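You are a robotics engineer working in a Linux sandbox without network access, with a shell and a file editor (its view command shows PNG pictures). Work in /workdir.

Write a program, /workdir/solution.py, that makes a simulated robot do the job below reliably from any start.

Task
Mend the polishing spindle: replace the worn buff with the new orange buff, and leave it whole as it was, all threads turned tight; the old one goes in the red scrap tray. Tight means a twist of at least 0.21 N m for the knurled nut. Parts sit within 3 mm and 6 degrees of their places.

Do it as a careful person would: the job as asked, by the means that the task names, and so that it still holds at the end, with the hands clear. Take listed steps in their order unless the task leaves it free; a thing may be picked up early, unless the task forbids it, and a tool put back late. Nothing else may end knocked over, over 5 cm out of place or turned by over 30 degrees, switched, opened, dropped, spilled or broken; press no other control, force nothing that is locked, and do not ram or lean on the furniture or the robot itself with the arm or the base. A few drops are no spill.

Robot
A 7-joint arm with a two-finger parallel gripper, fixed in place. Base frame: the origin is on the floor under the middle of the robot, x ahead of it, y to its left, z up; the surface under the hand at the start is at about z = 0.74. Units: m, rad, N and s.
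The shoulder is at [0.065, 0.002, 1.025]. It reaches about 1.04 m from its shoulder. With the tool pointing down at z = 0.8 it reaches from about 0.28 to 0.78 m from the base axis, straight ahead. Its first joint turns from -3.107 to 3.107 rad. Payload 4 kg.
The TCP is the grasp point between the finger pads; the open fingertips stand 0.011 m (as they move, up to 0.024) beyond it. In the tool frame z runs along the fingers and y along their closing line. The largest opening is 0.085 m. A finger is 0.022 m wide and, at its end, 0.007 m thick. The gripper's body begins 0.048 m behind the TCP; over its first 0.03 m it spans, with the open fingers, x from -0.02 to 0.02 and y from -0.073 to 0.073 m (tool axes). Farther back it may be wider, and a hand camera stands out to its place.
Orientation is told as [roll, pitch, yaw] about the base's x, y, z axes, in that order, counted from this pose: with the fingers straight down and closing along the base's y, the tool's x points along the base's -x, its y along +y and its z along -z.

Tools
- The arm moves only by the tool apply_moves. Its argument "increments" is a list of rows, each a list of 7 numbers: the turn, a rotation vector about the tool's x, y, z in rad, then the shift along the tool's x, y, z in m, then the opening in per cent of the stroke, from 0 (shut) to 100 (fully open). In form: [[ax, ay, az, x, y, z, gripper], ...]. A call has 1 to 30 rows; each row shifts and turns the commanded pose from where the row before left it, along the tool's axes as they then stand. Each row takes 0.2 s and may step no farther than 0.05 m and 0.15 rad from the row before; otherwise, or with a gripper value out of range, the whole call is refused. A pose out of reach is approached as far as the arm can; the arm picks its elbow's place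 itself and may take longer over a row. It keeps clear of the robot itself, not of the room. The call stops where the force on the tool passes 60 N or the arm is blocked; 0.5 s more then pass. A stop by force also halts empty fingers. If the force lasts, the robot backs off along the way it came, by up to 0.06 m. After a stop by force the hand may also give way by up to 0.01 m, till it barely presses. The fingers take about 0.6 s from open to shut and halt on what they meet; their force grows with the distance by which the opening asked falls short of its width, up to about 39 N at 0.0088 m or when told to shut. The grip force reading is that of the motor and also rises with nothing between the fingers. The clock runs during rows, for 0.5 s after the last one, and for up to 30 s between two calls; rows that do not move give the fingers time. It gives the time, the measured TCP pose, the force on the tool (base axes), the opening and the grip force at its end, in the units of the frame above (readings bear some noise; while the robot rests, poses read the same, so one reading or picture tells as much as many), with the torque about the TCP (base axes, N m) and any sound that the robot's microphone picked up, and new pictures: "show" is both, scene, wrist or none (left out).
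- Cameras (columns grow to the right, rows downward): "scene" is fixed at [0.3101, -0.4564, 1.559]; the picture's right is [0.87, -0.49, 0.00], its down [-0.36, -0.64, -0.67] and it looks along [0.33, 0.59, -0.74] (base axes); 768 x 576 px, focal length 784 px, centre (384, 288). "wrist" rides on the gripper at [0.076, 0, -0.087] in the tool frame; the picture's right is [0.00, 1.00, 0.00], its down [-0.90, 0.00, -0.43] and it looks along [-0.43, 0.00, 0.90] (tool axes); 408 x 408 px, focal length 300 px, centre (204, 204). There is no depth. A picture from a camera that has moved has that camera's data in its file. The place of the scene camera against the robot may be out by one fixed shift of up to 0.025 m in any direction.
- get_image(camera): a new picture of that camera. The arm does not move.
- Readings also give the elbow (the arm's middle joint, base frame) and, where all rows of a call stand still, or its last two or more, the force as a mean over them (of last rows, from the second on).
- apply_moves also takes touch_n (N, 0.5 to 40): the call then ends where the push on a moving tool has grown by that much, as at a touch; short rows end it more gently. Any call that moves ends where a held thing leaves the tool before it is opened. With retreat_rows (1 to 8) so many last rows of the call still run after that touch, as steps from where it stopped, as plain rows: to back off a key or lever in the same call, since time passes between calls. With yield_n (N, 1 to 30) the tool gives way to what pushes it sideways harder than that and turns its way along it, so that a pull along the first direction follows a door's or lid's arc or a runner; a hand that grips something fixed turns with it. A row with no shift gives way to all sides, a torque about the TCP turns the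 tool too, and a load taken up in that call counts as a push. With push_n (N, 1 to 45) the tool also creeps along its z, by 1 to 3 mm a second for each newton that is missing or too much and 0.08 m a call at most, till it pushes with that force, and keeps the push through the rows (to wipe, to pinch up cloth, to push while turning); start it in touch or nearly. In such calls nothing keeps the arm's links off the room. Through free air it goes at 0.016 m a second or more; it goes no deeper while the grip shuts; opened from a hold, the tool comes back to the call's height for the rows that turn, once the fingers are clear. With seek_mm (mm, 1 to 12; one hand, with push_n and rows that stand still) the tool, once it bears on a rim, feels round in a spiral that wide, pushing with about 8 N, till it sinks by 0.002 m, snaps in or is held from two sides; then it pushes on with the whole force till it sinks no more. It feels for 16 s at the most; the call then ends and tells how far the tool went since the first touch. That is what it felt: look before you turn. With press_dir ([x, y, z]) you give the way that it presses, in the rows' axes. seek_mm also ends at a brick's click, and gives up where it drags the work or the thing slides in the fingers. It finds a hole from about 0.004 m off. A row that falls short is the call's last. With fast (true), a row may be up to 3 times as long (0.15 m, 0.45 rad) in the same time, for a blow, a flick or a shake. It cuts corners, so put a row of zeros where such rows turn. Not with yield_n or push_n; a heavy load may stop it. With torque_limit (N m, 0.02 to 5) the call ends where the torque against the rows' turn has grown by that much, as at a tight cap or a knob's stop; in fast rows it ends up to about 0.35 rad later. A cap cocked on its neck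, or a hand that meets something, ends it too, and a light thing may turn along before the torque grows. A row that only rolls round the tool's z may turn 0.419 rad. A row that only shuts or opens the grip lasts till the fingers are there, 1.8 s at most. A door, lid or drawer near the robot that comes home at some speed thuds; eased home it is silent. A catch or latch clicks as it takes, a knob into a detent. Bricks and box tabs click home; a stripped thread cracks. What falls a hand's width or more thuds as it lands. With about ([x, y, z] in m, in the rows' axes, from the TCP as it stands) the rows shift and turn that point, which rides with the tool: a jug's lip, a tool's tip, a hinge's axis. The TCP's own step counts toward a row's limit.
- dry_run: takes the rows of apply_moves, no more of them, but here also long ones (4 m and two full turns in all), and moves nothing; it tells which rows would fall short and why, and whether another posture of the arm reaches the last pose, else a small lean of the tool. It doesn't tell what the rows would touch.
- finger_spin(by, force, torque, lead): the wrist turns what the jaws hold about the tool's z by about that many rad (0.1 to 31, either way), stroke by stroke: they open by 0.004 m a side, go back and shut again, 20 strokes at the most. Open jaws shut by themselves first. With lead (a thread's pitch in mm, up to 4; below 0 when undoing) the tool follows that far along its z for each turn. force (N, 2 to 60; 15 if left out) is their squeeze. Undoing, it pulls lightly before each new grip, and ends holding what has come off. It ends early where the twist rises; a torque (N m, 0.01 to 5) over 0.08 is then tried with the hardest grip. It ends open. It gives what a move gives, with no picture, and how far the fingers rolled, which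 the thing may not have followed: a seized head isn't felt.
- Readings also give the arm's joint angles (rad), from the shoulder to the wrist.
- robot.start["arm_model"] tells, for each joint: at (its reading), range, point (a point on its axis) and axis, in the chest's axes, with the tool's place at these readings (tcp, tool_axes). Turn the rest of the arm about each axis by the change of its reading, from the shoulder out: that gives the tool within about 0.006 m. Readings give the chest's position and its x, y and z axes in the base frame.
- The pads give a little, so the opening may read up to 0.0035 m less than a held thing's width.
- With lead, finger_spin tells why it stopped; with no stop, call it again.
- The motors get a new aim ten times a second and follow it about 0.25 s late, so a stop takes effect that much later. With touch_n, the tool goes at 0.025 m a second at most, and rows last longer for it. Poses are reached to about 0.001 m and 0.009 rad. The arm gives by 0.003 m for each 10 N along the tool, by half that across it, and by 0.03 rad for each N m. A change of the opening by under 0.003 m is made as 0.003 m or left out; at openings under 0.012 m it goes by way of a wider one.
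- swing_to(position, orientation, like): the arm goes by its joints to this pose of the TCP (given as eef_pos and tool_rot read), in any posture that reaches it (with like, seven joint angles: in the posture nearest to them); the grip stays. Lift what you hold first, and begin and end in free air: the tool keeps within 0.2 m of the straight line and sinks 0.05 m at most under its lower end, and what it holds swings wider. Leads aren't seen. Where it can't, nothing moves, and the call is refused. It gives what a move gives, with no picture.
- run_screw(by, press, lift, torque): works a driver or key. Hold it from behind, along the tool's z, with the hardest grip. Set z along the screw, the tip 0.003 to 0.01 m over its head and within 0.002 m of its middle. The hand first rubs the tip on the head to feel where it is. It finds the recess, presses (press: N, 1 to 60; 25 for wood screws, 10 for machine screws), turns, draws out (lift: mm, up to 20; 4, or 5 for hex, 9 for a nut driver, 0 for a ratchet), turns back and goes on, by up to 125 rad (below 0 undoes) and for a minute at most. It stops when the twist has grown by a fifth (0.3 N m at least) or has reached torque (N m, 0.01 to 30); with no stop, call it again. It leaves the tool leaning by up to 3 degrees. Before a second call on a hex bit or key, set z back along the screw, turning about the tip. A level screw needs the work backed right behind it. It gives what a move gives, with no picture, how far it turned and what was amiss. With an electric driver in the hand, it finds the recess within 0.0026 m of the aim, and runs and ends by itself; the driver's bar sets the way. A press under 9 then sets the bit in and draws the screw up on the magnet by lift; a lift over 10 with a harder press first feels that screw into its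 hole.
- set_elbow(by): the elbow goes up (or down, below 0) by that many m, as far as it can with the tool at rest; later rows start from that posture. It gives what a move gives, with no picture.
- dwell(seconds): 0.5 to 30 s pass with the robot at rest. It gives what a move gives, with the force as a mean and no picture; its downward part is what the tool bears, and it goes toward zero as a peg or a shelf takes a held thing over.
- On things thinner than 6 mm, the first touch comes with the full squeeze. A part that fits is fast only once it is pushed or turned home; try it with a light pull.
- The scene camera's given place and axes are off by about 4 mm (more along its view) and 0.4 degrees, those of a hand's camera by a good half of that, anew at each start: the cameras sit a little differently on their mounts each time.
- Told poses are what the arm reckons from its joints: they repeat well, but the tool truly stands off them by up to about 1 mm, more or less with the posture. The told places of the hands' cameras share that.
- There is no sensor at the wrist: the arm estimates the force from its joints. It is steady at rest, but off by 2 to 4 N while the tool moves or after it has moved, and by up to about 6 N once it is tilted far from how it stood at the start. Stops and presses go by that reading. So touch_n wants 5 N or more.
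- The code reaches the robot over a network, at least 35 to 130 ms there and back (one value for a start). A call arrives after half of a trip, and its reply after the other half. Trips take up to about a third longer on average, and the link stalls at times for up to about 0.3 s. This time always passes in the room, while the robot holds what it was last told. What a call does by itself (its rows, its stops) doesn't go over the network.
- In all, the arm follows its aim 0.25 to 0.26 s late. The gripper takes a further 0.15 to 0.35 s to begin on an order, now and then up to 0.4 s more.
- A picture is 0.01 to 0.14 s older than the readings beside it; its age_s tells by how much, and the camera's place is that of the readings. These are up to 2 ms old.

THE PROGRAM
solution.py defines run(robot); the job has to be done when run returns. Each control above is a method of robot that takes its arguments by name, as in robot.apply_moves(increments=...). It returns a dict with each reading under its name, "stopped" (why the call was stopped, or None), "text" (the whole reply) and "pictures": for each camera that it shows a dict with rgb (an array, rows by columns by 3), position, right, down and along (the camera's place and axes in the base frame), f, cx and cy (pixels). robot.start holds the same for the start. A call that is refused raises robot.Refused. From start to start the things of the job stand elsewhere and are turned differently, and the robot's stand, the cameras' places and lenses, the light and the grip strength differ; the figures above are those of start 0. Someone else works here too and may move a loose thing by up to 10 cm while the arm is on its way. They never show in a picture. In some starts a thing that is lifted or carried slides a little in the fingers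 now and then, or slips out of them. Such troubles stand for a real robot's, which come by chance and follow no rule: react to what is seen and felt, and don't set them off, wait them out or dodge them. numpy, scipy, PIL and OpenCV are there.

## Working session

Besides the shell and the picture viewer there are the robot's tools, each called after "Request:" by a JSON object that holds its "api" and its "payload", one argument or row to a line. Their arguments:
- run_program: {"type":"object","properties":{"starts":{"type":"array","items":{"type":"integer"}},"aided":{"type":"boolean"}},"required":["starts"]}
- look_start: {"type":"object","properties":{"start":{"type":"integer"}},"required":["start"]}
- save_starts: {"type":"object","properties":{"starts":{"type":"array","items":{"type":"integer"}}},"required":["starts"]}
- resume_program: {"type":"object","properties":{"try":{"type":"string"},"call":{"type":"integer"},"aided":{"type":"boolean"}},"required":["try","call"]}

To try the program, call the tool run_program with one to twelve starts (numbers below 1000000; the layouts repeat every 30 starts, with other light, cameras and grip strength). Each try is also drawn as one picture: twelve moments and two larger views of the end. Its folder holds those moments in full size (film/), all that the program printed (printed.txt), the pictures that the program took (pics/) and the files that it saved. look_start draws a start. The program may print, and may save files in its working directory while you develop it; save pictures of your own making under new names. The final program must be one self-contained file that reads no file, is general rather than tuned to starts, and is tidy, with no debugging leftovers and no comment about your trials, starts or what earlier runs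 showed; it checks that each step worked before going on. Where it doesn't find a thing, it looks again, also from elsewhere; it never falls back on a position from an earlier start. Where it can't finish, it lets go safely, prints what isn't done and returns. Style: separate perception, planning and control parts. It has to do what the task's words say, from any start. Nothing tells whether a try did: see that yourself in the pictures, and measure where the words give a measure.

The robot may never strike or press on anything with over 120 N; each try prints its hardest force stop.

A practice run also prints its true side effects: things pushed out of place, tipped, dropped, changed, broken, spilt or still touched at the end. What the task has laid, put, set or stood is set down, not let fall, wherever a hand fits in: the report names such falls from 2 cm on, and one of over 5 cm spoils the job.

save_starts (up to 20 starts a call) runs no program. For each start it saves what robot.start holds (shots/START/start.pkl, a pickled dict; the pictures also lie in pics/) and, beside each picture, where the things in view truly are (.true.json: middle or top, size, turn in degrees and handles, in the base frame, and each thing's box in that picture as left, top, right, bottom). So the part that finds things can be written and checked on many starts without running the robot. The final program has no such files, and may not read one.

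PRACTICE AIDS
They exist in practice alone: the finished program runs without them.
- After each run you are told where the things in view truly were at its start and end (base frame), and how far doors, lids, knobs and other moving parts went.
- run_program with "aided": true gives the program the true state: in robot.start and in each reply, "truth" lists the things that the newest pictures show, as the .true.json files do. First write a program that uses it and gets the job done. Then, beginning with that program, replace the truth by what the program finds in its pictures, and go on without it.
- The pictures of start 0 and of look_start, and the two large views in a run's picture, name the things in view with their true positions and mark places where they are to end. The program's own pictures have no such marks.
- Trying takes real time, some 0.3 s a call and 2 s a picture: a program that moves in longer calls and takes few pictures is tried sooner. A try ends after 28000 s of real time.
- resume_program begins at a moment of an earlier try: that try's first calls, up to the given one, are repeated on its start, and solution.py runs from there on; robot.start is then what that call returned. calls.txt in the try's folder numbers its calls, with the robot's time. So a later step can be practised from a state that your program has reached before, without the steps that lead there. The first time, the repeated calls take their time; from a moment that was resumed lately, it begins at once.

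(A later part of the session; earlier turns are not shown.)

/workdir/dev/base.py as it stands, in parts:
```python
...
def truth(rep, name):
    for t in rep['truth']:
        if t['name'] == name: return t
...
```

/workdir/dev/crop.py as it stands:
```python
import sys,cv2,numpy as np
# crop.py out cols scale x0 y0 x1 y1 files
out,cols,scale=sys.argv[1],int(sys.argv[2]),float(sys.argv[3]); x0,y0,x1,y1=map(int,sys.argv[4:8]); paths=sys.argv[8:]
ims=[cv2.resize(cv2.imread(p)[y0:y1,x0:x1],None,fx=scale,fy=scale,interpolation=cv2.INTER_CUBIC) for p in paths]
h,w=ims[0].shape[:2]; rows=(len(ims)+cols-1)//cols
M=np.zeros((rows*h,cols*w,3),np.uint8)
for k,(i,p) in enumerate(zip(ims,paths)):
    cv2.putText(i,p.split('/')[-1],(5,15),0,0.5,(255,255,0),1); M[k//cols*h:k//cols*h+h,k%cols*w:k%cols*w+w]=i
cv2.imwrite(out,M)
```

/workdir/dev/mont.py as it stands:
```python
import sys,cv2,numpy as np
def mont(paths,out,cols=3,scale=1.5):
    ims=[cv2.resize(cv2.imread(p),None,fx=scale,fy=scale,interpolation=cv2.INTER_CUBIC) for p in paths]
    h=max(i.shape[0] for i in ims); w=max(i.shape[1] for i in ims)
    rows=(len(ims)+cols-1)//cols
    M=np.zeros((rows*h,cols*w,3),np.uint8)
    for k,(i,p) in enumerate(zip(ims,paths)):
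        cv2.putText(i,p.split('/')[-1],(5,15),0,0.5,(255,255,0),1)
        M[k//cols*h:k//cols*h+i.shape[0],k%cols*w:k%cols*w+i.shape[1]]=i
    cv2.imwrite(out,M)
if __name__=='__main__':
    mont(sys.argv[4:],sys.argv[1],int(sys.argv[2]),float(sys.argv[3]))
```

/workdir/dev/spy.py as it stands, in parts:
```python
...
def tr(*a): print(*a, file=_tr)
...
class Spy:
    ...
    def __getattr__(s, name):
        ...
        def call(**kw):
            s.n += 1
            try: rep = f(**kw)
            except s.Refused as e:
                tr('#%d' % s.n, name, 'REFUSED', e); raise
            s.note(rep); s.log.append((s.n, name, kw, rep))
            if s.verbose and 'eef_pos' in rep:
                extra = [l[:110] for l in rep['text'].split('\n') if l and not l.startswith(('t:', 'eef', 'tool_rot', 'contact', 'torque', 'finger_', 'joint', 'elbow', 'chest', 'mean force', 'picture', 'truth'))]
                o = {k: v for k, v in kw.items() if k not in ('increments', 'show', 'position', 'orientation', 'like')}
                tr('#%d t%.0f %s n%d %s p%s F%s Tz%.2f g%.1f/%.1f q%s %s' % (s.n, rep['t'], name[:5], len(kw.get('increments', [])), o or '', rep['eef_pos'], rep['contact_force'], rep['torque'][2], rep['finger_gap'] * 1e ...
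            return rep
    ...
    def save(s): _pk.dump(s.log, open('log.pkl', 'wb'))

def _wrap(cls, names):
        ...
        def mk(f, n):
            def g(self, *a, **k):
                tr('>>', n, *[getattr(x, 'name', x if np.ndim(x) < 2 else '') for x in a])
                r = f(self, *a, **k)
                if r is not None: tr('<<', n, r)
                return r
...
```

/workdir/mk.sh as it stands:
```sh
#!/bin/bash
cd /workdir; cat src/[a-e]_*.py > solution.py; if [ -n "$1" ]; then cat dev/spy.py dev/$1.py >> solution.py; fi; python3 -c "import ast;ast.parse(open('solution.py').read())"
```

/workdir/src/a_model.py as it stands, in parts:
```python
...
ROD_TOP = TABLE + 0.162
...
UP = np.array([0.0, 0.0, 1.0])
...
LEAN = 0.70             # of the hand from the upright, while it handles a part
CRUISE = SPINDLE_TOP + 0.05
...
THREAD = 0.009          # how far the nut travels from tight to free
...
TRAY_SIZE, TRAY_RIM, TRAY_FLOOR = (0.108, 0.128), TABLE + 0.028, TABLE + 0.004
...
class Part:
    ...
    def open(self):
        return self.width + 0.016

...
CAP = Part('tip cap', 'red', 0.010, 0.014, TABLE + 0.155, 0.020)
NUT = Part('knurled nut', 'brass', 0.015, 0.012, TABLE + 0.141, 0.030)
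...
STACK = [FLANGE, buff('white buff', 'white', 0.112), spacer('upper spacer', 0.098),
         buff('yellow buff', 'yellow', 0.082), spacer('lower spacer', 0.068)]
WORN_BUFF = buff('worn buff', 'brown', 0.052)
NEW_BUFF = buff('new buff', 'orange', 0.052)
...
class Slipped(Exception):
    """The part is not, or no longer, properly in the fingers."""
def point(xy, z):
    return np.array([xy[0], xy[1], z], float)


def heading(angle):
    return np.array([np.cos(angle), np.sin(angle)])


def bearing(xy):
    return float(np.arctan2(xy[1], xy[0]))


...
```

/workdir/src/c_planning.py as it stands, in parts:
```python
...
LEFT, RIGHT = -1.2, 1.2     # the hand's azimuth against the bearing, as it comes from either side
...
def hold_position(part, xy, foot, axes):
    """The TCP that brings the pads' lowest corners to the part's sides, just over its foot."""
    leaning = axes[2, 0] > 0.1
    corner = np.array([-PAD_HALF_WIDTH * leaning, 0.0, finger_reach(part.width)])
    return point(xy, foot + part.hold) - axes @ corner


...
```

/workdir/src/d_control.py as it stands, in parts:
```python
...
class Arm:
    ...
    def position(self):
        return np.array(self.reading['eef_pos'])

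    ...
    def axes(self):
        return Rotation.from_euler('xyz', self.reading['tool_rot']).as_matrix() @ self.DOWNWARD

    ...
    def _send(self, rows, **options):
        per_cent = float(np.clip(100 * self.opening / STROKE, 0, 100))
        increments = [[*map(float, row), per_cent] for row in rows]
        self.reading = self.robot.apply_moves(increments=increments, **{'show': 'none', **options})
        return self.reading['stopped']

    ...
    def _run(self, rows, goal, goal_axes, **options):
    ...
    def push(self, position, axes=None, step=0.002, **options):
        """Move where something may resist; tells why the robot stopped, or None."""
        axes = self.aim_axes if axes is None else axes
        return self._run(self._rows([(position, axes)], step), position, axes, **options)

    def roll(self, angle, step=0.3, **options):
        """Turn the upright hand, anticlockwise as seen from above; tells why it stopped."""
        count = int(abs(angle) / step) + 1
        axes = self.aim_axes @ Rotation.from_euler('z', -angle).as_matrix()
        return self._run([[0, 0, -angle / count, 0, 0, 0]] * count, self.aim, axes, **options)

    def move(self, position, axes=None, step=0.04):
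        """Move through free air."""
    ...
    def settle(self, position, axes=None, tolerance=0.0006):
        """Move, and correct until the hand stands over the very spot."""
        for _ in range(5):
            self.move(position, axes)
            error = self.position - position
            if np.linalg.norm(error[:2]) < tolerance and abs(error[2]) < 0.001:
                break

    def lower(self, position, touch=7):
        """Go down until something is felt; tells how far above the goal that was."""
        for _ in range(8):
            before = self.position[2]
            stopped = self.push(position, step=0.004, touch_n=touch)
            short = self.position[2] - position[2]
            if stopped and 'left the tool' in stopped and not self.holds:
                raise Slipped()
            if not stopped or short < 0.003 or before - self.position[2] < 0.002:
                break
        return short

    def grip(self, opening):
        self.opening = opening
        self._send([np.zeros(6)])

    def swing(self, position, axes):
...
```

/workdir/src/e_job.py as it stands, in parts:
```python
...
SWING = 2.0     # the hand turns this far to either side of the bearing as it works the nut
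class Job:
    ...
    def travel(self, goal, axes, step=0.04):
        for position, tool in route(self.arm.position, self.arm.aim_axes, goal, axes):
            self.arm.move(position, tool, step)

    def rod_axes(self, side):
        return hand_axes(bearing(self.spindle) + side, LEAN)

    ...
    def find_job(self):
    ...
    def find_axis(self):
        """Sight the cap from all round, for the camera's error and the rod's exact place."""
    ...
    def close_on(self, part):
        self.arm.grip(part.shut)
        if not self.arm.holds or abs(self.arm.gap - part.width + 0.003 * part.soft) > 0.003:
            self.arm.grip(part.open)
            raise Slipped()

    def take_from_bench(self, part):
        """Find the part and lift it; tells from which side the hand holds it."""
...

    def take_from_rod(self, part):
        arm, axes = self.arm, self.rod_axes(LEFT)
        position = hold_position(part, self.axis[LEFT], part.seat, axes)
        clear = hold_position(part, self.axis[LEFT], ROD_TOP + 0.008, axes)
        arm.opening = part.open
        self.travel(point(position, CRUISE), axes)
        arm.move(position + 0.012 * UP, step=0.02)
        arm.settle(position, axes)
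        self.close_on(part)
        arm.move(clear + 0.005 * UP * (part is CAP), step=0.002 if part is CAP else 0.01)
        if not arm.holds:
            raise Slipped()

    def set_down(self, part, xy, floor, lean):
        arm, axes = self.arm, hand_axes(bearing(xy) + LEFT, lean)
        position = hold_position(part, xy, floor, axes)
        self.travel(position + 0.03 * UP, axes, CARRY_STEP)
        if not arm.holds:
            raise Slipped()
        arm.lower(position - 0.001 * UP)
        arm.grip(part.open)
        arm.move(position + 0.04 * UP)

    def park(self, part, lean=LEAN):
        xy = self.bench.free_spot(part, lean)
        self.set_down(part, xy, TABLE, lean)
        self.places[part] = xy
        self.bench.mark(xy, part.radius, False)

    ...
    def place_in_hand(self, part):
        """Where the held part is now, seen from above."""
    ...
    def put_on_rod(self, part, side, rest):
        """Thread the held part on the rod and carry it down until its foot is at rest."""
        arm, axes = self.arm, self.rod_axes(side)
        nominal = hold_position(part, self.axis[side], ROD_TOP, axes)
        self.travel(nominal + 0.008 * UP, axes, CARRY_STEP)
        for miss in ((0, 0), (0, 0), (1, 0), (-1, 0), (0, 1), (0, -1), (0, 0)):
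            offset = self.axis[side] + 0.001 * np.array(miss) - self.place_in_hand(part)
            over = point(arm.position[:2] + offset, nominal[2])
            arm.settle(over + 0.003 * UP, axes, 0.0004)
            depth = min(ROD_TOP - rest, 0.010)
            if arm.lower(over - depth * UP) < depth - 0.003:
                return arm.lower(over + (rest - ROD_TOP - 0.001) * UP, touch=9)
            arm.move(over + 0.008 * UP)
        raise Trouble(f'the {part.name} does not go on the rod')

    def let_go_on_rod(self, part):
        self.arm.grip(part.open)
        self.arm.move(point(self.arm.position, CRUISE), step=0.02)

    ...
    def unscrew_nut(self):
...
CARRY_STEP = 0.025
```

Request:
{"api": "resume_program", "payload": {
  "try": "015_start0",
  "call": 122,
  "aided": true
}}

```text
start 0: the program ran to its end; ended at 373 s after 112 calls; force stops 0; side effects: buff white is still touched; picture: runs/017_start0/film.png
truly, at the start (base frame, m): new orange buff middle [0.593, -0.147, 0.748], turned 118.0 degrees; yellow buff middle [0.595, 0.06, 0.83], turned -90.0 degrees; white buff middle [0.595, 0.06, 0.86], turned -90.0 degrees; steel flange middle [0.595, 0.06, 0.874], turned -90.0 degrees; knurled nut middle [0.595, 0.06, 0.887], turned -90.0 degrees; red tip cap middle [0.595, 0.06, 0.905], turned -90.0 degrees; worn buff middle [0.595, 0.06, 0.8], turned -90.0 degrees; red scrap tray top [0.655, 0.28, 0.744], turned -90.0 degrees
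truly, at the end (base frame, m): new orange buff middle [0.593, -0.147, 0.748], turned 118.0 degrees; yellow buff middle [0.595, 0.06, 0.83], turned -89.0 degrees; white buff middle [0.595, 0.06, 0.864], turned -78.0 degrees; steel flange middle [0.503, 0.254, 0.746], turned -68.0 degrees; knurled nut middle [0.431, 0.151, 0.746], turned -133.0 degrees; red tip cap middle [0.495, 0.182, 0.749], turned -75.0 degrees; worn buff middle [0.595, 0.06, 0.8], turned -89.0 degrees; scrap tray middle [0.655, 0.28, 0.754], turned -90.0 degrees; leaflet middle [0.848, -0.055, 0.873], turned -87.0 degrees
0.0485 -1.5 -2.4,-0.3 -0.7,0.3 -1.4,-0.5 [z0 b0 t0 f1.8 c0.9,0.6 LEFT] [z10 b10 t0 f1.8 c1.0,0.5] [z29 b29 t1 f1.4 c0.7,0.8]
0.0485 -1 1.1,0.2 -1.3,-0.1 -0.8,0.2 [z0 b0 t0 f2.9 c0.9,0.4 LEFT] [z10 b10 t0 f2.9 c0.8,0.4] [z29 b29 t0 f3.3 c0.6,0.4]
0.0485 -0.5 3.4,0.5 -0.3,0.2 [z1 b0 t0 f0.6 c0.6,0.4] [z9 b0 t2 f1.0 c0.2,0.1] [z29 b0 t0 f0.1 c-1.4,-0.1]
0.0485 0 4.4,0.6 -0.6,0.5 0.2,-0.5 [z0 b0 t0 f0.4 c0.5,-0.2] [z9 b7 t2 f0.7 c0.6,-0.4] [z30 b29 t0 f1.2 c0.1,0.3]
0.0485 0.5 4.6,0.4 0.2,0.2 0.5,0.3 [z-0 b0 t0 f3.0 c1.0,0.4] [z9 b9 t0 f1.8 c1.0,-0.1] [z26 b25 t1 f2.2 c0.7,-0.2 LEFT]
0.0485 1 1.0,0.0 [z1 b0 t0 f1.4 c1.0,0.0 LEFT] [z11 b10 t0 f1.6 c1.4,-0.0] [z30 b30 t0 f1.5 c0.5,-0.1]
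0.0485 1.5 1.1,-0.0 2.2,0.0 1.2,-0.1 [z-0 b0 t0 f1.0 c1.2,-0.1] [z9 b9 t0 f1.3 c1.3,0.3] [z29 b29 t1 f1.4 c1.4,0.3]
0.047 -1 -1.1,-0.1 [z0 b0 t1 f2.3 c0.9,-0.5 LEFT] [z10 b10 t1 f2.7 c0.8,-0.4] [z30 b29 t1 f2.7 c1.3,-0.5]
0.047 -0.5 1.3,-0.5 -0.8,-0.6 0.1,0.8 [z-1 b0 t0 f0.1 c-0.8,0.9 LEFT] [z8 b6 t0 f2.4 c0.8,0.9] [z26 b19 t2 f1.6 c0.8,1.5]
0.047 0 1.5,-0.3 -0.4,-0.4 -0.3,0.0 [z-0 b0 t0 f2.4 c1.1,0.6] [z9 b10 t0 f1.2 c1.0,0.5 LEFT]
0.047 0.5 0.7,-0.0 [z-0 b0 t0 f1.4 c0.8,0.2 LEFT] [z10 b10 t0 f2.6 c1.1,0.2] [z29 b29 t0 f2.5 c1.0,-0.6]
0.047 1 0.8,-0.4 [z-0 b0 t0 f2.5 c0.9,-0.5 LEFT] [z10 b10 t0 f2.8 c1.1,-0.3] [z29 b30 t0 f2.4 c1.1,-0.5]
```

```bash
cd /workdir && grep -v "^>>" runs/017_start0/trace.txt | cut -c1-220 | sed 's/q\[[^]]*\]//; s/apply //; s/the commanded pose.*//' | sed -n '5,34p;88,112p'
```

```text
#5 t232 n3  p[0.5942, 0.0647, 0.8721] F[2.3, -0.9, 1.0] Tz-0.02 g67.6/0.0  
#6 t233 n1  p[0.5945, 0.0653, 0.8644] F[1.2, -0.4, -1.7] Tz-0.04 g67.6/0.0  
#7 t234 n3  p[0.5944, 0.0657, 0.8721] F[1.7, 0.6, 0.5] Tz-0.08 g67.6/0.0  
#8 t236 n1  p[0.5929, 0.0637, 0.8728] F[0.6, 0.6, 2.0] Tz-0.15 g49.3/1.8  stopped in row 1: the held thing left the tool; 
#9 t237 n3  p[0.5928, 0.0637, 0.8824] F[1.3, -1.1, 0.4] Tz-0.05 g49.3/1.8  
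#10 t239 n6  p[0.5931, 0.0636, 0.9019] F[2.5, -0.9, 0.7] Tz-0.22 g49.3/1.4  
#11 t241 n7  p[0.5927, 0.0635, 0.8763] F[2.0, -2.0, 1.5] Tz-0.03 g49.3/1.2  
#12 t242 n1  p[0.5932, 0.0644, 0.8762] F[1.5, 0.1, -0.1] Tz-0.03 g67.9/0.0  
#13 t243 n1  p[0.5928, 0.0635, 0.864] F[0.5, 0.2, 0.7] Tz0.00 g67.9/0.1  
#14 t244 n3  p[0.5925, 0.0639, 0.8722] F[0.8, -0.1, 1.6] Tz-0.08 g67.9/0.0  
#15 t245 n1  p[0.5949, 0.0646, 0.8643] F[1.8, -0.5, 2.3] Tz-0.12 g67.9/0.0  
#16 t246 n3  p[0.5945, 0.0653, 0.8721] F[2.4, -0.6, -0.1] Tz-0.13 g67.9/0.1  
#17 t246 n1  p[0.5942, 0.0642, 0.8644] F[1.2, 1.3, 2.3] Tz-0.15 g67.9/0.0  
#18 t248 n3  p[0.5942, 0.0648, 0.8721] F[2.7, -0.3, -1.1] Tz-0.23 g67.9/0.1  
#19 t250 n1  p[0.5928, 0.0638, 0.8728] F[2.1, 1.7, -1.5] Tz-0.24 g48.1/2.9  stopped in row 1: the held thing left the tool; 
#20 t251 n3  p[0.5929, 0.0639, 0.8824] F[1.1, -0.7, -0.4] Tz0.01 g48.1/2.9  
#21 t252 n6  p[0.593, 0.064, 0.9019] F[2.2, 1.3, -0.4] Tz-0.15 g48.1/3.3  
#22 t255 n7  p[0.593, 0.0636, 0.8766] F[1.3, -0.5, 1.6] Tz-0.13 g48.1/3.2  
#23 t256 n1  p[0.593, 0.0637, 0.8767] F[1.3, -0.3, 1.8] Tz-0.14 g68.7/0.0  
#24 t257 n1  p[0.5907, 0.0627, 0.8645] F[1.0, 0.1, 1.4] Tz0.04 g68.7/0.0  
#25 t258 n3  p[0.5906, 0.0626, 0.872] F[1.9, 0.3, 0.8] Tz-0.12 g68.7/0.1  
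#26 t259 n1  p[0.594, 0.0647, 0.8646] F[0.9, -0.8, 0.8] Tz0.03 g68.7/0.1  
#27 t260 n3  p[0.5938, 0.0646, 0.8728] F[3.1, -1.0, 0.9] Tz-0.09 g68.7/0.0  
#28 t261 n1  p[0.593, 0.064, 0.8733] F[0.3, -2.9, 1.6] Tz-0.04 g49.3/0.6  
#29 t263 n3  p[0.5933, 0.0644, 0.8811] F[0.1, -1.7, -3.7] Tz-0.19 g48.7/1.0  
#30 t264 n6  p[0.5946, 0.0653, 0.902] F[1.8, 0.5, 0.7] Tz-0.08 g48.7/0.1  
#31 t266 n1  p[0.5945, 0.0653, 0.9019] F[1.8, 0.5, 0.7] Tz-0.08 g68.7/0.2  
#32 t267 n2  p[0.5902, 0.0616, 0.863] F[-0.4, -0.8, 1.1] Tz0.10 g68.7/0.1  
#33 t268 n3  p[0.5898, 0.0621, 0.8714] F[0.4, 0.1, -1.7] Tz-0.01 g68.7/0.0  
#34 t268 n1  p[0.5938, 0.0644, 0.8645] F[1.8, -1.1, 1.5] Tz0.01 g68.7/0.1  
#88 t338 n7  p[0.5937, 0.0625, 0.8781] F[-4.0, -1.2, 4.4] Tz0.09 g46.1/3.3  
#89 t340 n1  p[0.5941, 0.0625, 0.8778] F[0.2, 1.1, 0.6] Tz0.14 g67.9/0.0  
#90 t341 n1  p[0.5928, 0.0655, 0.8628] F[2.8, 0.4, 2.2] Tz-0.16 g67.9/0.0  
#91 t343 n3  p[0.5919, 0.0642, 0.8709] F[0.5, -0.9, 0.1] Tz0.14 g67.9/0.1  
#92 t344 n1  p[0.5934, 0.0648, 0.8637] F[1.4, 1.1, 1.0] Tz-0.14 g67.9/0.0  
#93 t345 n3  p[0.5936, 0.0651, 0.8724] F[1.6, -0.8, 0.3] Tz-0.13 g67.9/0.1  
#94 t346 n1  p[0.5926, 0.0639, 0.8645] F[1.8, 0.0, 0.0] Tz-0.19 g67.9/0.0  
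#95 t347 n3  p[0.5937, 0.0647, 0.8721] F[-0.8, -1.3, -0.2] Tz0.05 g67.9/0.1  
#96 t348 n1  p[0.5927, 0.0636, 0.8721] F[1.1, -2.0, 0.2] Tz0.01 g47.6/2.4  
#97 t350 n3  p[0.5928, 0.0637, 0.8815] F[0.1, -0.7, -0.1] Tz-0.03 g47.6/1.2  stopped in row 3: the held thing left the tool; 
#98 t350 n1  p[0.5932, 0.0637, 0.879] F[-3.1, -1.5, 1.9] Tz0.07 g47.6/1.9  
#99 t352 n1  p[0.5931, 0.0638, 0.8791] F[0.9, -1.5, 0.6] Tz0.12 g68.4/0.1  
#100 t353 n1  p[0.593, 0.0647, 0.8641] F[1.2, -0.9, 1.3] Tz0.04 g68.4/0.0  
#101 t354 n3  p[0.5928, 0.0643, 0.8724] F[1.9, -0.4, 0.0] Tz-0.16 g68.4/0.2  
#102 t356 n1  p[0.5928, 0.0641, 0.8723] F[-1.1, -1.5, -1.0] Tz-0.11 g47.3/1.4  stopped in row 1: the held thing left the tool; 
#103 t357 n3  p[0.5925, 0.0639, 0.8821] F[1.4, 0.5, -0.7] Tz-0.18 g47.6/2.6  
#104 t359 n6  p[0.5922, 0.0647, 0.9018] F[2.5, 0.5, -0.3] Tz-0.22 g47.6/2.5  
#105 t361 n7  p[0.5924, 0.0642, 0.8762] F[0.9, 0.1, 0.7] Tz0.04 g47.6/2.4  
#106 t362 n1  p[0.5924, 0.0642, 0.8761] F[0.8, 0.1, 0.7] Tz0.03 g68.4/0.1  
#107 t364 n1  p[0.5928, 0.065, 0.8651] F[0.9, -1.7, 1.2] Tz0.09 g68.4/0.1  
#108 t366 n3  p[0.5925, 0.0646, 0.8722] F[1.4, 0.7, 1.3] Tz0.02 g68.4/0.0  
#109 t368 n1  p[0.5924, 0.0646, 0.8723] F[0.8, 1.2, 1.0] Tz0.02 g48.1/2.5  stopped in row 1: the held thing left the tool; 
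#110 t369 n3  p[0.5923, 0.0644, 0.8821] F[1.2, -0.1, 1.2] Tz0.09 g47.6/2.8  
#111 t370 n6  p[0.5922, 0.0646, 0.902] F[2.5, 0.7, -1.6] Tz-0.12 g47.6/2.4  
#112 t372 n7  p[0.5922, 0.0646, 0.876] F[1.2, -0.4, 1.4] Tz0.07 g47.6/2.0  
```

```bash
cd /workdir && cat > dev/t3.py <<'EOF'
def run(robot):
    spy = Spy(robot); j = Job(spy); arm = j.arm
    j.eye.shift = np.array([-0.0002, 0.0001, -0.0049]); j.eye.mat_tint = np.array([-0.142, -0.2455])
    j.axis = {1.2: np.array([0.5954, 0.0593]), 0.0: np.array([0.5957, 0.06]), -1.2: np.array([0.5955, 0.0605])}; j.spindle = j.axis[0.0]
    part = STACK[1]; axes = j.rod_axes(LEFT); arm.opening = part.open
    P = hold_position(part, j.axis[LEFT], part.seat, axes) - 0.004 * UP
    c = axes[:, 1]; a = point(heading(bearing(j.spindle) + LEFT), 0)
    def e(): d = arm.position - P; return '%.1f,%.1f' % (d @ c * 1e3, d @ a * 1e3)
    def st():
        t = spy.truth['white buff']; return '[z%.0f b%.0f t%d g%.1f f%.1f c%s%s]' % ((arm.position[2] - P[2]) * 1e3, (t['centre'][2] - 0.86) * 1e3, t['tilt'], arm.gap * 1e3, arm.reading['finger_force'], e(), ' LEFT' if arm.reading['stopped'] else '')
    for w, off in [(0.0485, o) for o in (4, -2, 3, 2.5, 2, 1.5)] + [(0.047, o) for o in (4, -2, 2.5)] + [(0.0485, 1.3)]:
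        arm.grip(part.open); G = P + off * 1e-3 * c; out = []
        arm.settle(G, axes); out.append(e())
        arm.grip(w); out.append(st())
        if arm.reading['stopped']: arm.aim, arm.aim_axes = arm.position, arm.axes
        A = arm.aim.copy()
        for h in (0.01, 0.03):
            s = arm.push(A + h * UP, axes, step=0.004, show='wrist' if h > 0.02 else 'none')
            out.append(st())
            if s or arm.reading['contact_force'][2] < -15: break
        print(w, off, *out)
        if off == 1.3: break
        if spy.truth['white buff']['centre'][2] - 0.86 > 0.008: arm.push(A + 0.004 * UP, axes, step=0.004)
    arm.push(A + 0.065 * UP, axes, step=0.004); print(st())
    xy = j.place_in_hand(part); corner = arm.position - hold_position(part, (0, 0), 0.0, arm.axes)
    d = point(xy, 0) - corner; print('in hand', d @ c * 1e3, d @ a * 1e3)
    spy.save()
EOF
./mk.sh t3
```

```text
(no output)
```

Request:
{"api": "resume_program", "payload": {
  "try": "015_start0",
  "call": 122,
  "aided": true
}}

```text
start 0: the program ran to its end; ended at 305 s after 61 calls; force stops 0; side effects: buff white is still touched; picture: runs/018_start0/film.png
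truly, at the start (base frame, m): new orange buff middle [0.593, -0.147, 0.748], turned 118.0 degrees; yellow buff middle [0.595, 0.06, 0.83], turned -90.0 degrees; white buff middle [0.595, 0.06, 0.86], turned -90.0 degrees; steel flange middle [0.595, 0.06, 0.874], turned -90.0 degrees; knurled nut middle [0.595, 0.06, 0.887], turned -90.0 degrees; red tip cap middle [0.595, 0.06, 0.905], turned -90.0 degrees; worn buff middle [0.595, 0.06, 0.8], turned -90.0 degrees; red scrap tray top [0.655, 0.28, 0.744], turned -90.0 degrees
truly, at the end (base frame, m): new orange buff middle [0.593, -0.147, 0.748], turned 118.0 degrees; yellow buff middle [0.595, 0.06, 0.83], turned -90.0 degrees; black spacer middle [0.595, 0.06, 0.845], turned -90.0 degrees; white buff middle [0.595, 0.06, 0.924], turned -78.0 degrees; steel flange middle [0.503, 0.254, 0.746], turned -68.0 degrees; knurled nut middle [0.431, 0.151, 0.746], turned -133.0 degrees; red tip cap middle [0.495, 0.182, 0.749], turned -75.0 degrees; worn buff middle [0.595, 0.06, 0.8], turned -90.0 degrees; scrap tray middle [0.655, 0.28, 0.754], turned -90.0 degrees; leaflet middle [0.848, -0.055, 0.873], turned -87.0 degrees
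0.0485 4 4.2,0.0 [z1 b0 t0 g49.6 f2.3 c1.4,-1.0 LEFT] [z11 b10 t0 g49.3 f1.4 c1.4,-0.7] [z31 b30 t0 g49.6 f2.0 c1.4,-0.7]
0.0485 -2 -2.5,-0.2 [z1 b0 t0 g49.6 f2.3 c0.3,0.8] [z8 b7 t0 g49.6 f1.6 c0.2,0.9] [z30 b0 t0 g49.3 f0.1 c-2.4,-0.6]
0.0485 3 3.3,0.1 [z1 b0 t0 g44.1 f18.6 c1.4,-0.5] [z5 b4 t0 g48.7 f1.1 c2.1,-0.4 LEFT]
0.0485 2.5 2.7,0.1 [z1 b0 t0 g47.3 f2.5 c1.4,-0.8] [z10 b8 t0 g49.9 f0.9 c2.3,-0.2] [z30 b0 t0 g49.9 f0.1 c2.4,-0.1]
0.0485 2 1.8,-0.0 [z-0 b0 t0 g47.3 f2.7 c1.3,-0.1] [z9 b10 t0 g47.3 f2.4 c1.4,-0.1] [z29 b29 t0 g47.3 f2.6 c1.5,-0.1]
0.0485 1.5 1.4,-0.0 [z-1 b0 t0 g51.9 f0.1 c1.2,-0.1 LEFT] [z10 b10 t1 g49.3 f0.7 c1.5,-0.6] [z29 b29 t1 g49.6 f1.2 c1.6,0.1]
0.047 4 3.8,0.4 [z1 b0 t0 g48.1 f2.3 c1.6,0.1 LEFT] [z11 b10 t0 g48.1 f2.1 c1.4,0.1] [z31 b30 t0 g47.6 f2.0 c1.6,-0.6]
0.047 -2 -1.7,-0.3 [z0 b0 t0 g47.3 f2.6 c0.9,-0.3] [z7 b5 t1 g47.6 f2.4 c0.8,0.0 LEFT]
0.047 2.5 2.9,-0.1 [z1 b0 t0 g46.1 f3.9 c1.3,-0.5 LEFT] [z1 b0 t0 g46.1 f4.0 c1.3,-0.4 LEFT]
0.0485 1.3 1.3,-0.4 [z0 b0 t0 g49.3 f0.9 c1.2,-0.5] [z10 b9 t1 g49.3 f0.7 c0.7,-0.6] [z29 b29 t1 g49.3 f1.3 c1.3,0.1]
[z65 b64 t2 g49.3 f1.0 c0.7,-0.8]
in hand -0.6815076008519123 0.26238491667424135
```

```bash
cd /workdir && ls runs/011_start0/film runs/011_start0/pics runs/012_start0/pics | head -60; grep -n "tray\|worn" runs/010_start0/printed.txt | cut -c1-200 | tail -5; tail -12 runs/010_start0/printed.txt | cut -c1-200
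```

```text
runs/011_start0/film:
00_322s.png
01_341s.png
02_341s.png
03_360s.png
04_380s.png
05_380s.png
06_400s.png
07_400s.png
08_423s.png
09_446s.png
10_446s.png
11_455s.png

runs/011_start0/pics:
135_wrist.json
135_wrist.png
143_wrist.json
143_wrist.png
144_wrist.json
144_wrist.png
146_wrist.json
146_wrist.png
147_wrist.json
147_wrist.png
150_wrist.json
150_wrist.png
156_wrist.json
156_wrist.png

runs/012_start0/pics:
170_wrist.json
170_wrist.png
171_wrist.json
171_wrist.png
37:[('new or', [0.593, -0.147, 0.748], 0), ('yellow', [0.536, 0.22, 0.748], 0), ('black ', [0.426, 0.361, 0.747], 0), ('white ', [0.535, 0.361, 0.748], 0), ('steel ', [0.426, 0.28, 0.746], 0), ('knurl
44:[('new or', [0.593, -0.147, 0.748], 0), ('black ', [0.595, 0.06, 0.927], 0), ('yellow', [0.536, 0.22, 0.748], 0), ('black ', [0.426, 0.361, 0.747], 0), ('white ', [0.535, 0.361, 0.748], 0), ('steel
50:[('new or', [0.593, -0.147, 0.748], 0), ('black ', [0.436, 0.011, 0.747], 0), ('yellow', [0.536, 0.22, 0.748], 0), ('black ', [0.426, 0.361, 0.747], 0), ('white ', [0.535, 0.361, 0.748], 0), ('stee
52:===== worn
57:[('new or', [0.593, -0.147, 0.748], 0), ('black ', [0.436, 0.011, 0.747], 0), ('yellow', [0.536, 0.22, 0.748], 0), ('black ', [0.426, 0.361, 0.747], 0), ('white ', [0.535, 0.361, 0.748], 0), ('stee
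##  go [0.4325 0.0164 0.7752] err [-0.4  2.1 -0.6] [-0.    -0.    -0.003] | t: 402.8 | p: [0.4321, 0.0185, 0.7746] | r: [0.0, 0.7, 1.939] | F: [1.9, -0.5, 0.7] | gap: 0.0255 | force: 39.1
##  go [0.4325 0.0164 0.7662] err [-0.1  1.6 -0.4] [ 0.001 -0.001 -0.001] | t: 404.3 | p: [0.4324, 0.018, 0.7658] | r: [-0.002, 0.7, 1.939] | F: [1.1, 0.5, 4.1] | gap: 0.0255 | force: 39.0
## grip 51.764705882352935 | t: 405.3 | p: [0.4322, 0.0181, 0.7645] | r: [0.0, 0.7, 1.939] | F: [2.0, -1.0, 1.2] | gap: 0.0444 | force: 0.0
##  go [0.4325 0.0164 0.8172] err [-1.   1.4 -0.4] [ 0.001 -0.001 -0.001] | t: 406.4 | p: [0.4315, 0.0178, 0.8168] | r: [-0.002, 0.7, 1.939] | F: [1.9, 0.4, 0.2] | gap: 0.0444 | force: 0.1
[('new or', [0.593, -0.147, 0.748], 0), ('black ', [0.436, 0.011, 0.747], 0), ('yellow', [0.536, 0.22, 0.748], 0), ('black ', [0.426, 0.361, 0.747], 0), ('white ', [0.535, 0.361, 0.748], 0), ('steel '
##  go [0.4325 0.0164 0.9472] err [-1.1  2.3 -1.2] [ 0.003 -0.002  0.002] | t: 407.8 | p: [0.4314, 0.0187, 0.946] | r: [-0.004, 0.698, 1.941] | F: [2.2, -0.4, 0.8] | gap: 0.0444 | force: 0.2
===== worn
##  go [0.5932 0.0646 0.945 ] err [-0.9  2.7 -1.5] [ 0.001  0.002 -0.004] | t: 409.4 | p: [0.5923, 0.0673, 0.9435] | r: [0.002, 0.698, 1.939] | F: [2.5, -0.6, 0.2] | gap: 0.0676 | force: 0.0
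##  go [0.5932 0.0646 0.817 ] err [-0.8  2.5 -1.1] [ 0.002 -0.001 -0.001] | t: 415.0 | p: [0.5924, 0.0671, 0.8159] | r: [-0.002, 0.698, 1.939] | F: [1.1, 0.2, 0.0] | gap: 0.0673 | force: 0.0
## grip 57.05882352941176 | t: 416.2 | p: [0.5919, 0.0669, 0.8157] | r: [0.0, 0.698, 1.939] | F: [-0.4, -0.9, 1.2] | gap: 0.0487 | force: 1.6
##  go [0.5932 0.0646 0.945 ] err [  -1.4    2.  -117.2] [ 0.002 -0.001 -0.001] | t: 417.1 | p: [0.5918, 0.0666, 0.8278] | r: [-0.002, 0.698, 1.939] | F: [1.8, 1.6, -1.2] | gap: 0.0487 | force: 1.2 | 
[('new or', [0.593, -0.147, 0.748], 0), ('black ', [0.436, 0.011, 0.747], 0), ('yellow', [0.536, 0.22, 0.748], 0), ('black ', [0.426, 0.361, 0.747], 0), ('white ', [0.535, 0.361, 0.748], 0), ('steel '
```

```bash
cd /workdir && python3 dev/mont.py dev/m0.png 3 1 runs/011_start0/pics/143_wrist.png runs/011_start0/pics/144_wrist.png runs/011_start0/pics/146_wrist.png runs/011_start0/pics/147_wrist.png runs/011_start0/pics/150_wrist.png runs/011_start0/pics/156_wrist.png; python3 -c "
from PIL import Image
im=Image.open('runs/011_start0/film/11_455s.png'); print(im.size)"
```

```text
(640, 400)
```

View /workdir/dev/m0.png

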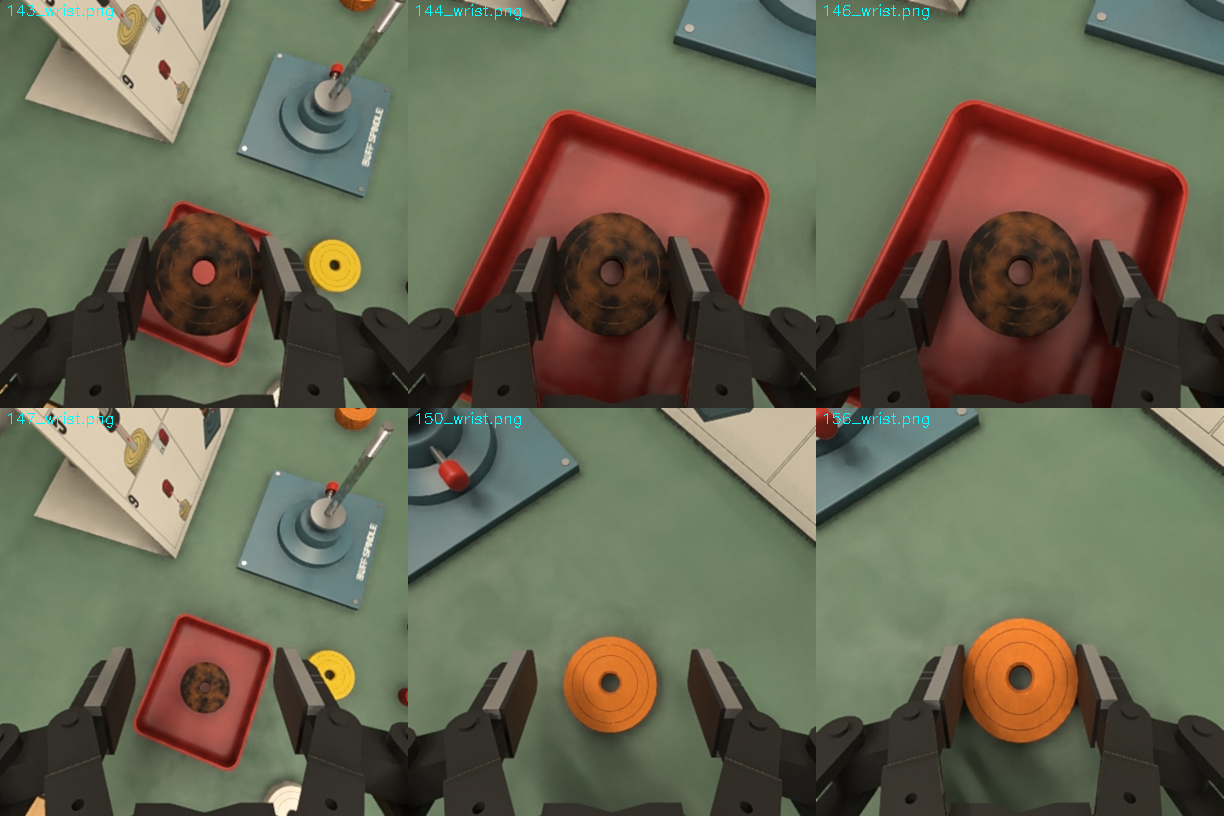

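View /workdir/runs/011_start0/film/09_446s.png

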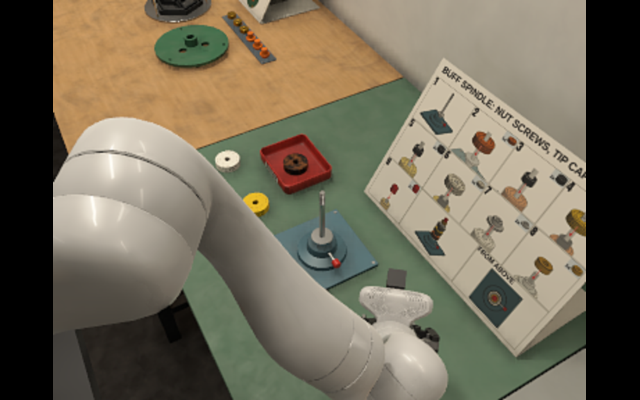

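```bash
cd /workdir && python3 - <<'EOF'
import re
p='src/d_control.py'; s=open(p).read()
s=s.replace('''    def lower(self, position, touch=7):''','''    def slide(self, position, stage=0.012, **options):
        """Go straight up or down with a part on the rod, steering back onto the line at each stage.

        Tells how far short of the goal something was felt.
        """
        stalls = 0
        while abs(position[2] - self.position[2]) > 0.0015 and stalls < 3:
            before = self.position[2]
            goal = self.aim + np.clip(position - self.position, -stage, stage) * [0.5, 0.5, 1.0]
            goal[:2] = np.clip(goal[:2], position[:2] - 0.002, position[:2] + 0.002)
            stopped = self.push(goal, step=0.004, **options)
            if not self.holds:
                raise Slipped()
            if stopped and 'left the tool' not in stopped and abs(self.position[2] - before) < 0.003:
                break
            stalls = stalls + 1 if abs(self.position[2] - before) < 0.001 else 0
        return abs(position[2] - self.position[2])

    def lower(self, position, touch=7):''')
s=s.replace('''        self.opening = opening
        self._send([np.zeros(6)])
''','''        self.opening = opening
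        self._run([np.zeros(6)], self.aim, self.aim_axes)
''')
open(p,'w').write(s)
p='src/e_job.py'; s=open(p).read()
a=s.index('    def take_from_rod'); b=s.index('    def set_down')
s=s[:a]+'''    def take_from_rod(self, part):
        arm, axes = self.arm, self.rod_axes(LEFT)
        position = hold_position(part, self.axis[LEFT], part.seat - DEEPER * part.soft, axes)
        clear = hold_position(part, self.axis[LEFT], ROD_TOP + 0.008, axes)
        arm.opening = part.open
        self.travel(point(position, CRUISE), axes)
        arm.move(position + 0.012 * UP, step=0.02)
        arm.settle(position, axes, 0.0004)
        self.close_on(part)
        if part is CAP:
            arm.move(clear + 0.005 * UP, step=0.002)
        elif arm.slide(clear) > 0.003:
            raise Slipped()
        if not arm.holds:
            raise Slipped()

    def centre_camera(self, part):
        """A held part is midway between the fingers, which shows the camera's sideways error."""
        arm = self.arm
        error = (self.place_in_hand(part) - arm.position[:2]) @ arm.axes[:2, 1]
        self.eye.shift[0] -= error
        for side in (LEFT, RIGHT):
            self.axis[side] = self.axis[side] - error * self.rod_axes(side)[:2, 1]
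        return error

'''+s[b:]
s=s.replace('''        position = hold_position(part, xy, floor, axes)
        self.travel(position + 0.03 * UP, axes, CARRY_STEP)''','''        position = hold_position(part, xy, floor, axes)
        self.travel(position + 0.03 * UP, axes, CARRY_STEP)''')
s=s.replace('''            if arm.lower(over - depth * UP) < depth - 0.003:
                return arm.lower(over + (rest - ROD_TOP - 0.001) * UP, touch=9)
''','''            if arm.lower(over - depth * UP) < depth - 0.003:
                return arm.slide(over + (rest - ROD_TOP - 0.001) * UP, touch_n=9)
''')
s+='DEEPER = 0.007\n'
open(p,'w').write(s)
p='dev/spy.py'; s=open(p).read()
s=s.replace("o = {k: v","extra += ['%s%s t%d' % (n[:6], t.get('centre'), t.get('tilt', 0)) for n, t in s.truth.items() if s.watch and s.watch in n]\n                o = {k: v").replace("s.n = 0","s.n = 0; s.watch = None")
s=s.replace("tr('>>', n,","if a and hasattr(a[0], 'name'): self.arm.robot.watch = {'new buff': 'orange', 'upper spacer': 'spacer', 'lower spacer': 'spacer'}.get(a[0].name, a[0].name)\n                tr('>>', n,")
s=s.replace("p%s F%s Tz%.2f g%.1f/%.1f q%s %s'","p%s F%s Tz%.2f g%.1f/%.1f %s'").replace("np.round(rep['joint angles'], 1).tolist(), ","")
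s=s.replace("extra = [l[:110] for","extra = [l[:160].replace('; the commanded pose is now the measured one', '').replace('the force on the tool changed by as much as was asked', 'TOUCH').replace('the held thing left the tool', 'LEFT') for")
open(p,'w').write(s)
EOF
cat > dev/t1.py <<'EOF'
def run(robot):
    spy = Spy(robot); j = Job(spy)
    try:
        j.find_job(); j.find_axis(); tr(j.eye.shift, j.axis)
        j.take_from_rod(CAP); j.centre_camera(CAP); j.park(CAP)
        j.unscrew_nut(); j.arm.move(point(j.arm.position, CRUISE), step=0.005); j.arm.roll(-SWING + LEFT); j.park(NUT, 0.0)
        for p in STACK: j.take_from_rod(p); j.park(p)
        j.take_from_rod(WORN_BUFF); j.set_down(WORN_BUFF, j.tray, TRAY_FLOOR, LEAN)
        for p in [NEW_BUFF] + STACK[::-1]:
            side = j.take_from_bench(p); j.put_on_rod(p, side, p.seat); j.let_go_on_rod(p)
        side = j.take_from_bench(NUT); j.put_on_rod(NUT, side, NUT.seat + THREAD); j.let_go_on_rod(NUT)
    finally:
        spy.save()
        tr('STATE', j.eye.shift.tolist(), j.eye.mat_tint.tolist(), {k: v.tolist() for k, v in j.axis.items()}, {k.name: v.tolist() for k, v in j.places.items()})
EOF
./mk.sh t1
```

```text
(no output)
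```

Request:
{"api": "run_program", "payload": {
  "starts": [0],
  "aided": true
}}

```text
start 0: the program crashed; ended at 43 s after 31 calls; force stops 0; side effects: buff cap is still touched; picture: runs/019_start0/film.png
truly, at the start (base frame, m): new orange buff middle [0.593, -0.147, 0.748], turned 118.0 degrees; yellow buff middle [0.595, 0.06, 0.83], turned -90.0 degrees; white buff middle [0.595, 0.06, 0.86], turned -90.0 degrees; steel flange middle [0.595, 0.06, 0.874], turned -90.0 degrees; knurled nut middle [0.595, 0.06, 0.887], turned -90.0 degrees; red tip cap middle [0.595, 0.06, 0.905], turned -90.0 degrees; worn buff middle [0.595, 0.06, 0.8], turned -90.0 degrees; red scrap tray top [0.655, 0.28, 0.744], turned -90.0 degrees
truly, at the end (base frame, m): new orange buff middle [0.593, -0.147, 0.748], turned 118.0 degrees; yellow buff middle [0.595, 0.06, 0.83], turned -90.0 degrees; white buff middle [0.595, 0.06, 0.86], turned -90.0 degrees; steel flange middle [0.595, 0.06, 0.874], turned -90.0 degrees; knurled nut middle [0.595, 0.06, 0.887], turned -90.0 degrees; red tip cap middle [0.596, 0.06, 0.925], turned -90.0 degrees; worn buff middle [0.595, 0.06, 0.8], turned -90.0 degrees; scrap tray middle [0.655, 0.28, 0.754], turned -90.0 degrees; leaflet middle [0.848, -0.055, 0.873], turned -87.0 degrees
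Traceback (most recent call last):
  File "solution.py", line 852, in run
    j.take_from_rod(CAP); j.centre_camera(CAP); j.park(CAP)
                          ~~~~~~~~~~~~~~~^^^^^
  File "solution.py", line 839, in g
    r = f(self, *a, **k)
  File "solution.py", line 722, in centre_camera
    error = (self.place_in_hand(part) - arm.position[:2]) @ arm.axes[:2, 1]
             ~~~~~~~~~~~~~~~~~~^^^^^^
  File "solution.py", line 839, in g
    r = f(self, *a, **k)
  File "solution.py", line 754, in place_in_hand
    raise Slipped()
<run_path>.Slipped
```

```bash
cd /workdir && tail -12 runs/019_start0/trace.txt | cut -c1-200; python3 dev/crop.py dev/m0.png 1 4 140 220 270 340 runs/019_start0/pics/031_wrist.png
```

```text
#23 t35 apply n2  p[0.5919, 0.0658, 0.9338] F[1.7, -0.2, 3.5] Tz-0.03 g36.5/0.1 red ti[0.595, 0.06, 0.905] t0
#24 t36 apply n1  p[0.5921, 0.0661, 0.923] F[1.1, 0.1, 2.2] Tz-0.02 g36.5/0.0 red ti[0.595, 0.06, 0.905] t0
#25 t36 apply n1  p[0.5917, 0.0663, 0.9228] F[0.5, -0.1, 1.8] Tz0.03 g36.5/0.1 red ti[0.595, 0.06, 0.905] t0
#26 t37 apply n1  p[0.593, 0.067, 0.9223] F[2.4, -0.6, 0.7] Tz-0.25 g36.5/0.2 red ti[0.595, 0.06, 0.905] t0
#27 t38 apply n1  p[0.5919, 0.067, 0.9222] F[2.6, -0.7, 0.9] Tz-0.24 g36.5/0.1 red ti[0.595, 0.06, 0.905] t0
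#28 t39 apply n1  p[0.5916, 0.0665, 0.9225] F[3.6, -0.3, 0.6] Tz-0.19 g36.5/0.0 red ti[0.595, 0.06, 0.905] t0
#29 t40 apply n1  p[0.5912, 0.0663, 0.9225] F[1.4, -1.6, 1.3] Tz-0.12 g20.0/38.6 red ti[0.595, 0.06, 0.905] t0
#30 t42 apply n10  p[0.5922, 0.0663, 0.9425] F[2.1, 0.7, 1.0] Tz-0.20 g20.0/38.9 heard: pop | red ti[0.596, 0.06, 0.925] t0
>> centre_camera tip cap
>> place_in_hand tip cap
   fit r10.0 z0.929 at [0.596  0.0601] moved [0.5 0.1] r9.82 s1.00
STATE [-1.2527832322114728e-06, -8.537695445287596e-06, -0.005101708220804658] [-0.14964866638183594, -0.25268006324768066] {1.2: [0.5955786522982103, 0.05926295011034416], 0.0: [0.595864022657411, 0.[ WARN:0@0.008] global loadsave.cpp:275 findDecoder imread_('runs/019_start0/pics/031_wrist.png'): can't open/read file: check file path/integrity
Traceback (most recent call last):
  File "/workdir/dev/crop.py", line 4, in <module>
    ims=[cv2.resize(cv2.imread(p)[y0:y1,x0:x1],None,fx=scale,fy=scale,interpolation=cv2.INTER_CUBIC) for p in paths]
                    ~~~~~~~~~~~~~^^^^^^^^^^^^^
TypeError: 'NoneType' object is not subscriptable
```

View /workdir/dev/m0.png

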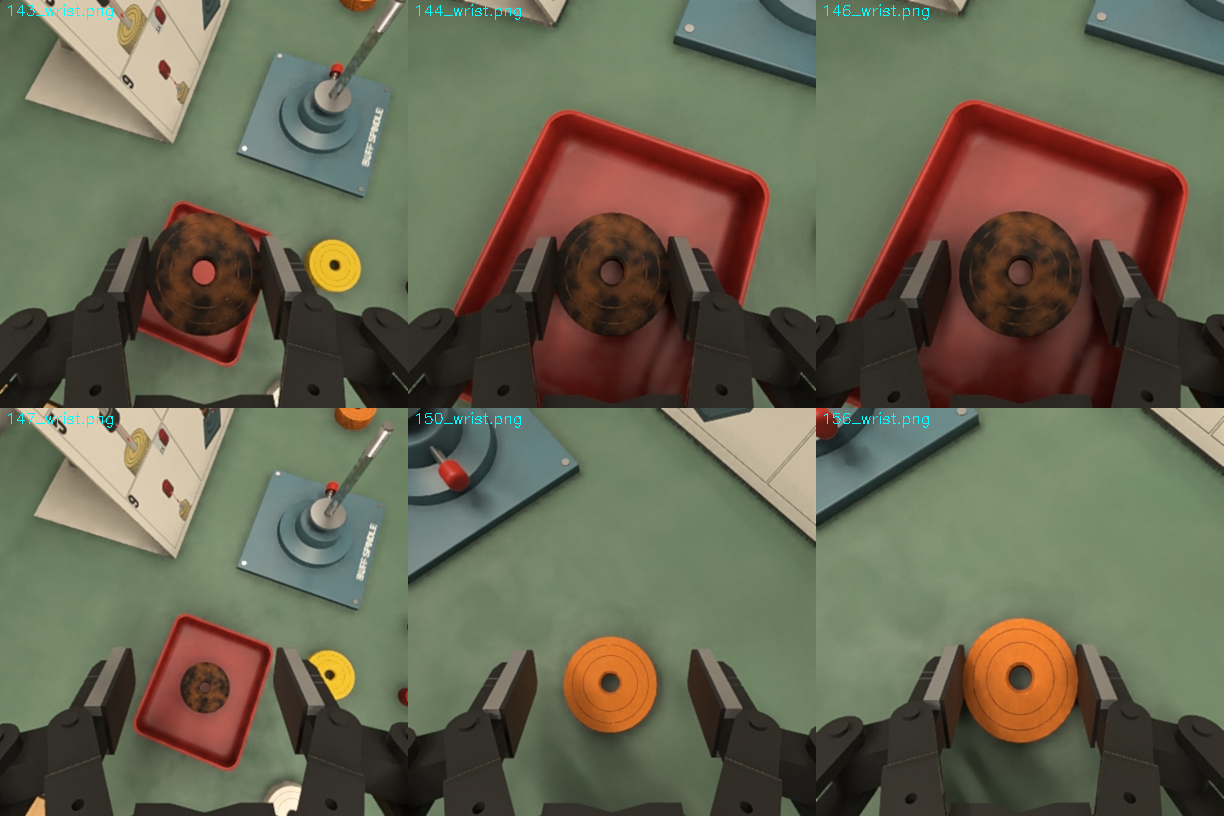

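```bash
cd /workdir && ls runs/019_start0/pics | tail -4; cat dev/off.py; f=$(ls runs/019_start0/pics/*wrist.png | tail -1); python3 dev/crop.py dev/m1.png 1 4 140 220 270 340 $f
```

```text
025_wrist.json
025_wrist.png
037_wrist.json
037_wrist.png
import pickle,sys,time
exec(open('/workdir/src/a_model.py').read()+open('/workdir/src/b_perception.py').read())
np.set_printoptions(suppress=True,linewidth=200,precision=2)
D=np.diag([-1.,1,-1])
def load(run):
    L=pickle.load(open(f'/workdir/runs/{run}/log.pkl','rb')); T={}; out={}; last=None
    for n,name,kw,rep in L:
        for t in rep.get('truth',[]): T[t['name']]=t
        if 'eef_pos' in rep: last=rep
        if 'wrist' in rep.get('pictures',{}): out[n]=(rep['pictures']['wrist'],np.array(last['eef_pos']),Rotation.from_euler('xyz',last['tool_rot']).as_matrix()@D,last['finger_gap'])
    return out,T
def paint(v):
    col={'mat':(0,150,0),'blue':(200,80,0),'steel':(150,150,150),'black':(60,60,60),'white':(255,255,255),'brown':(20,60,110),'brass':(0,170,170),'yellow':(0,255,255),'orange':(0,130,255),'red':(0,0,255)}
    im=np.zeros(v.rgb.shape,np.uint8); im[v.open]=(255,0,255)
    for k,c in col.items(): im[v.colours[k]>0]=c
    return np.hstack([v.rgb[...,::-1].astype(np.uint8),im])
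```

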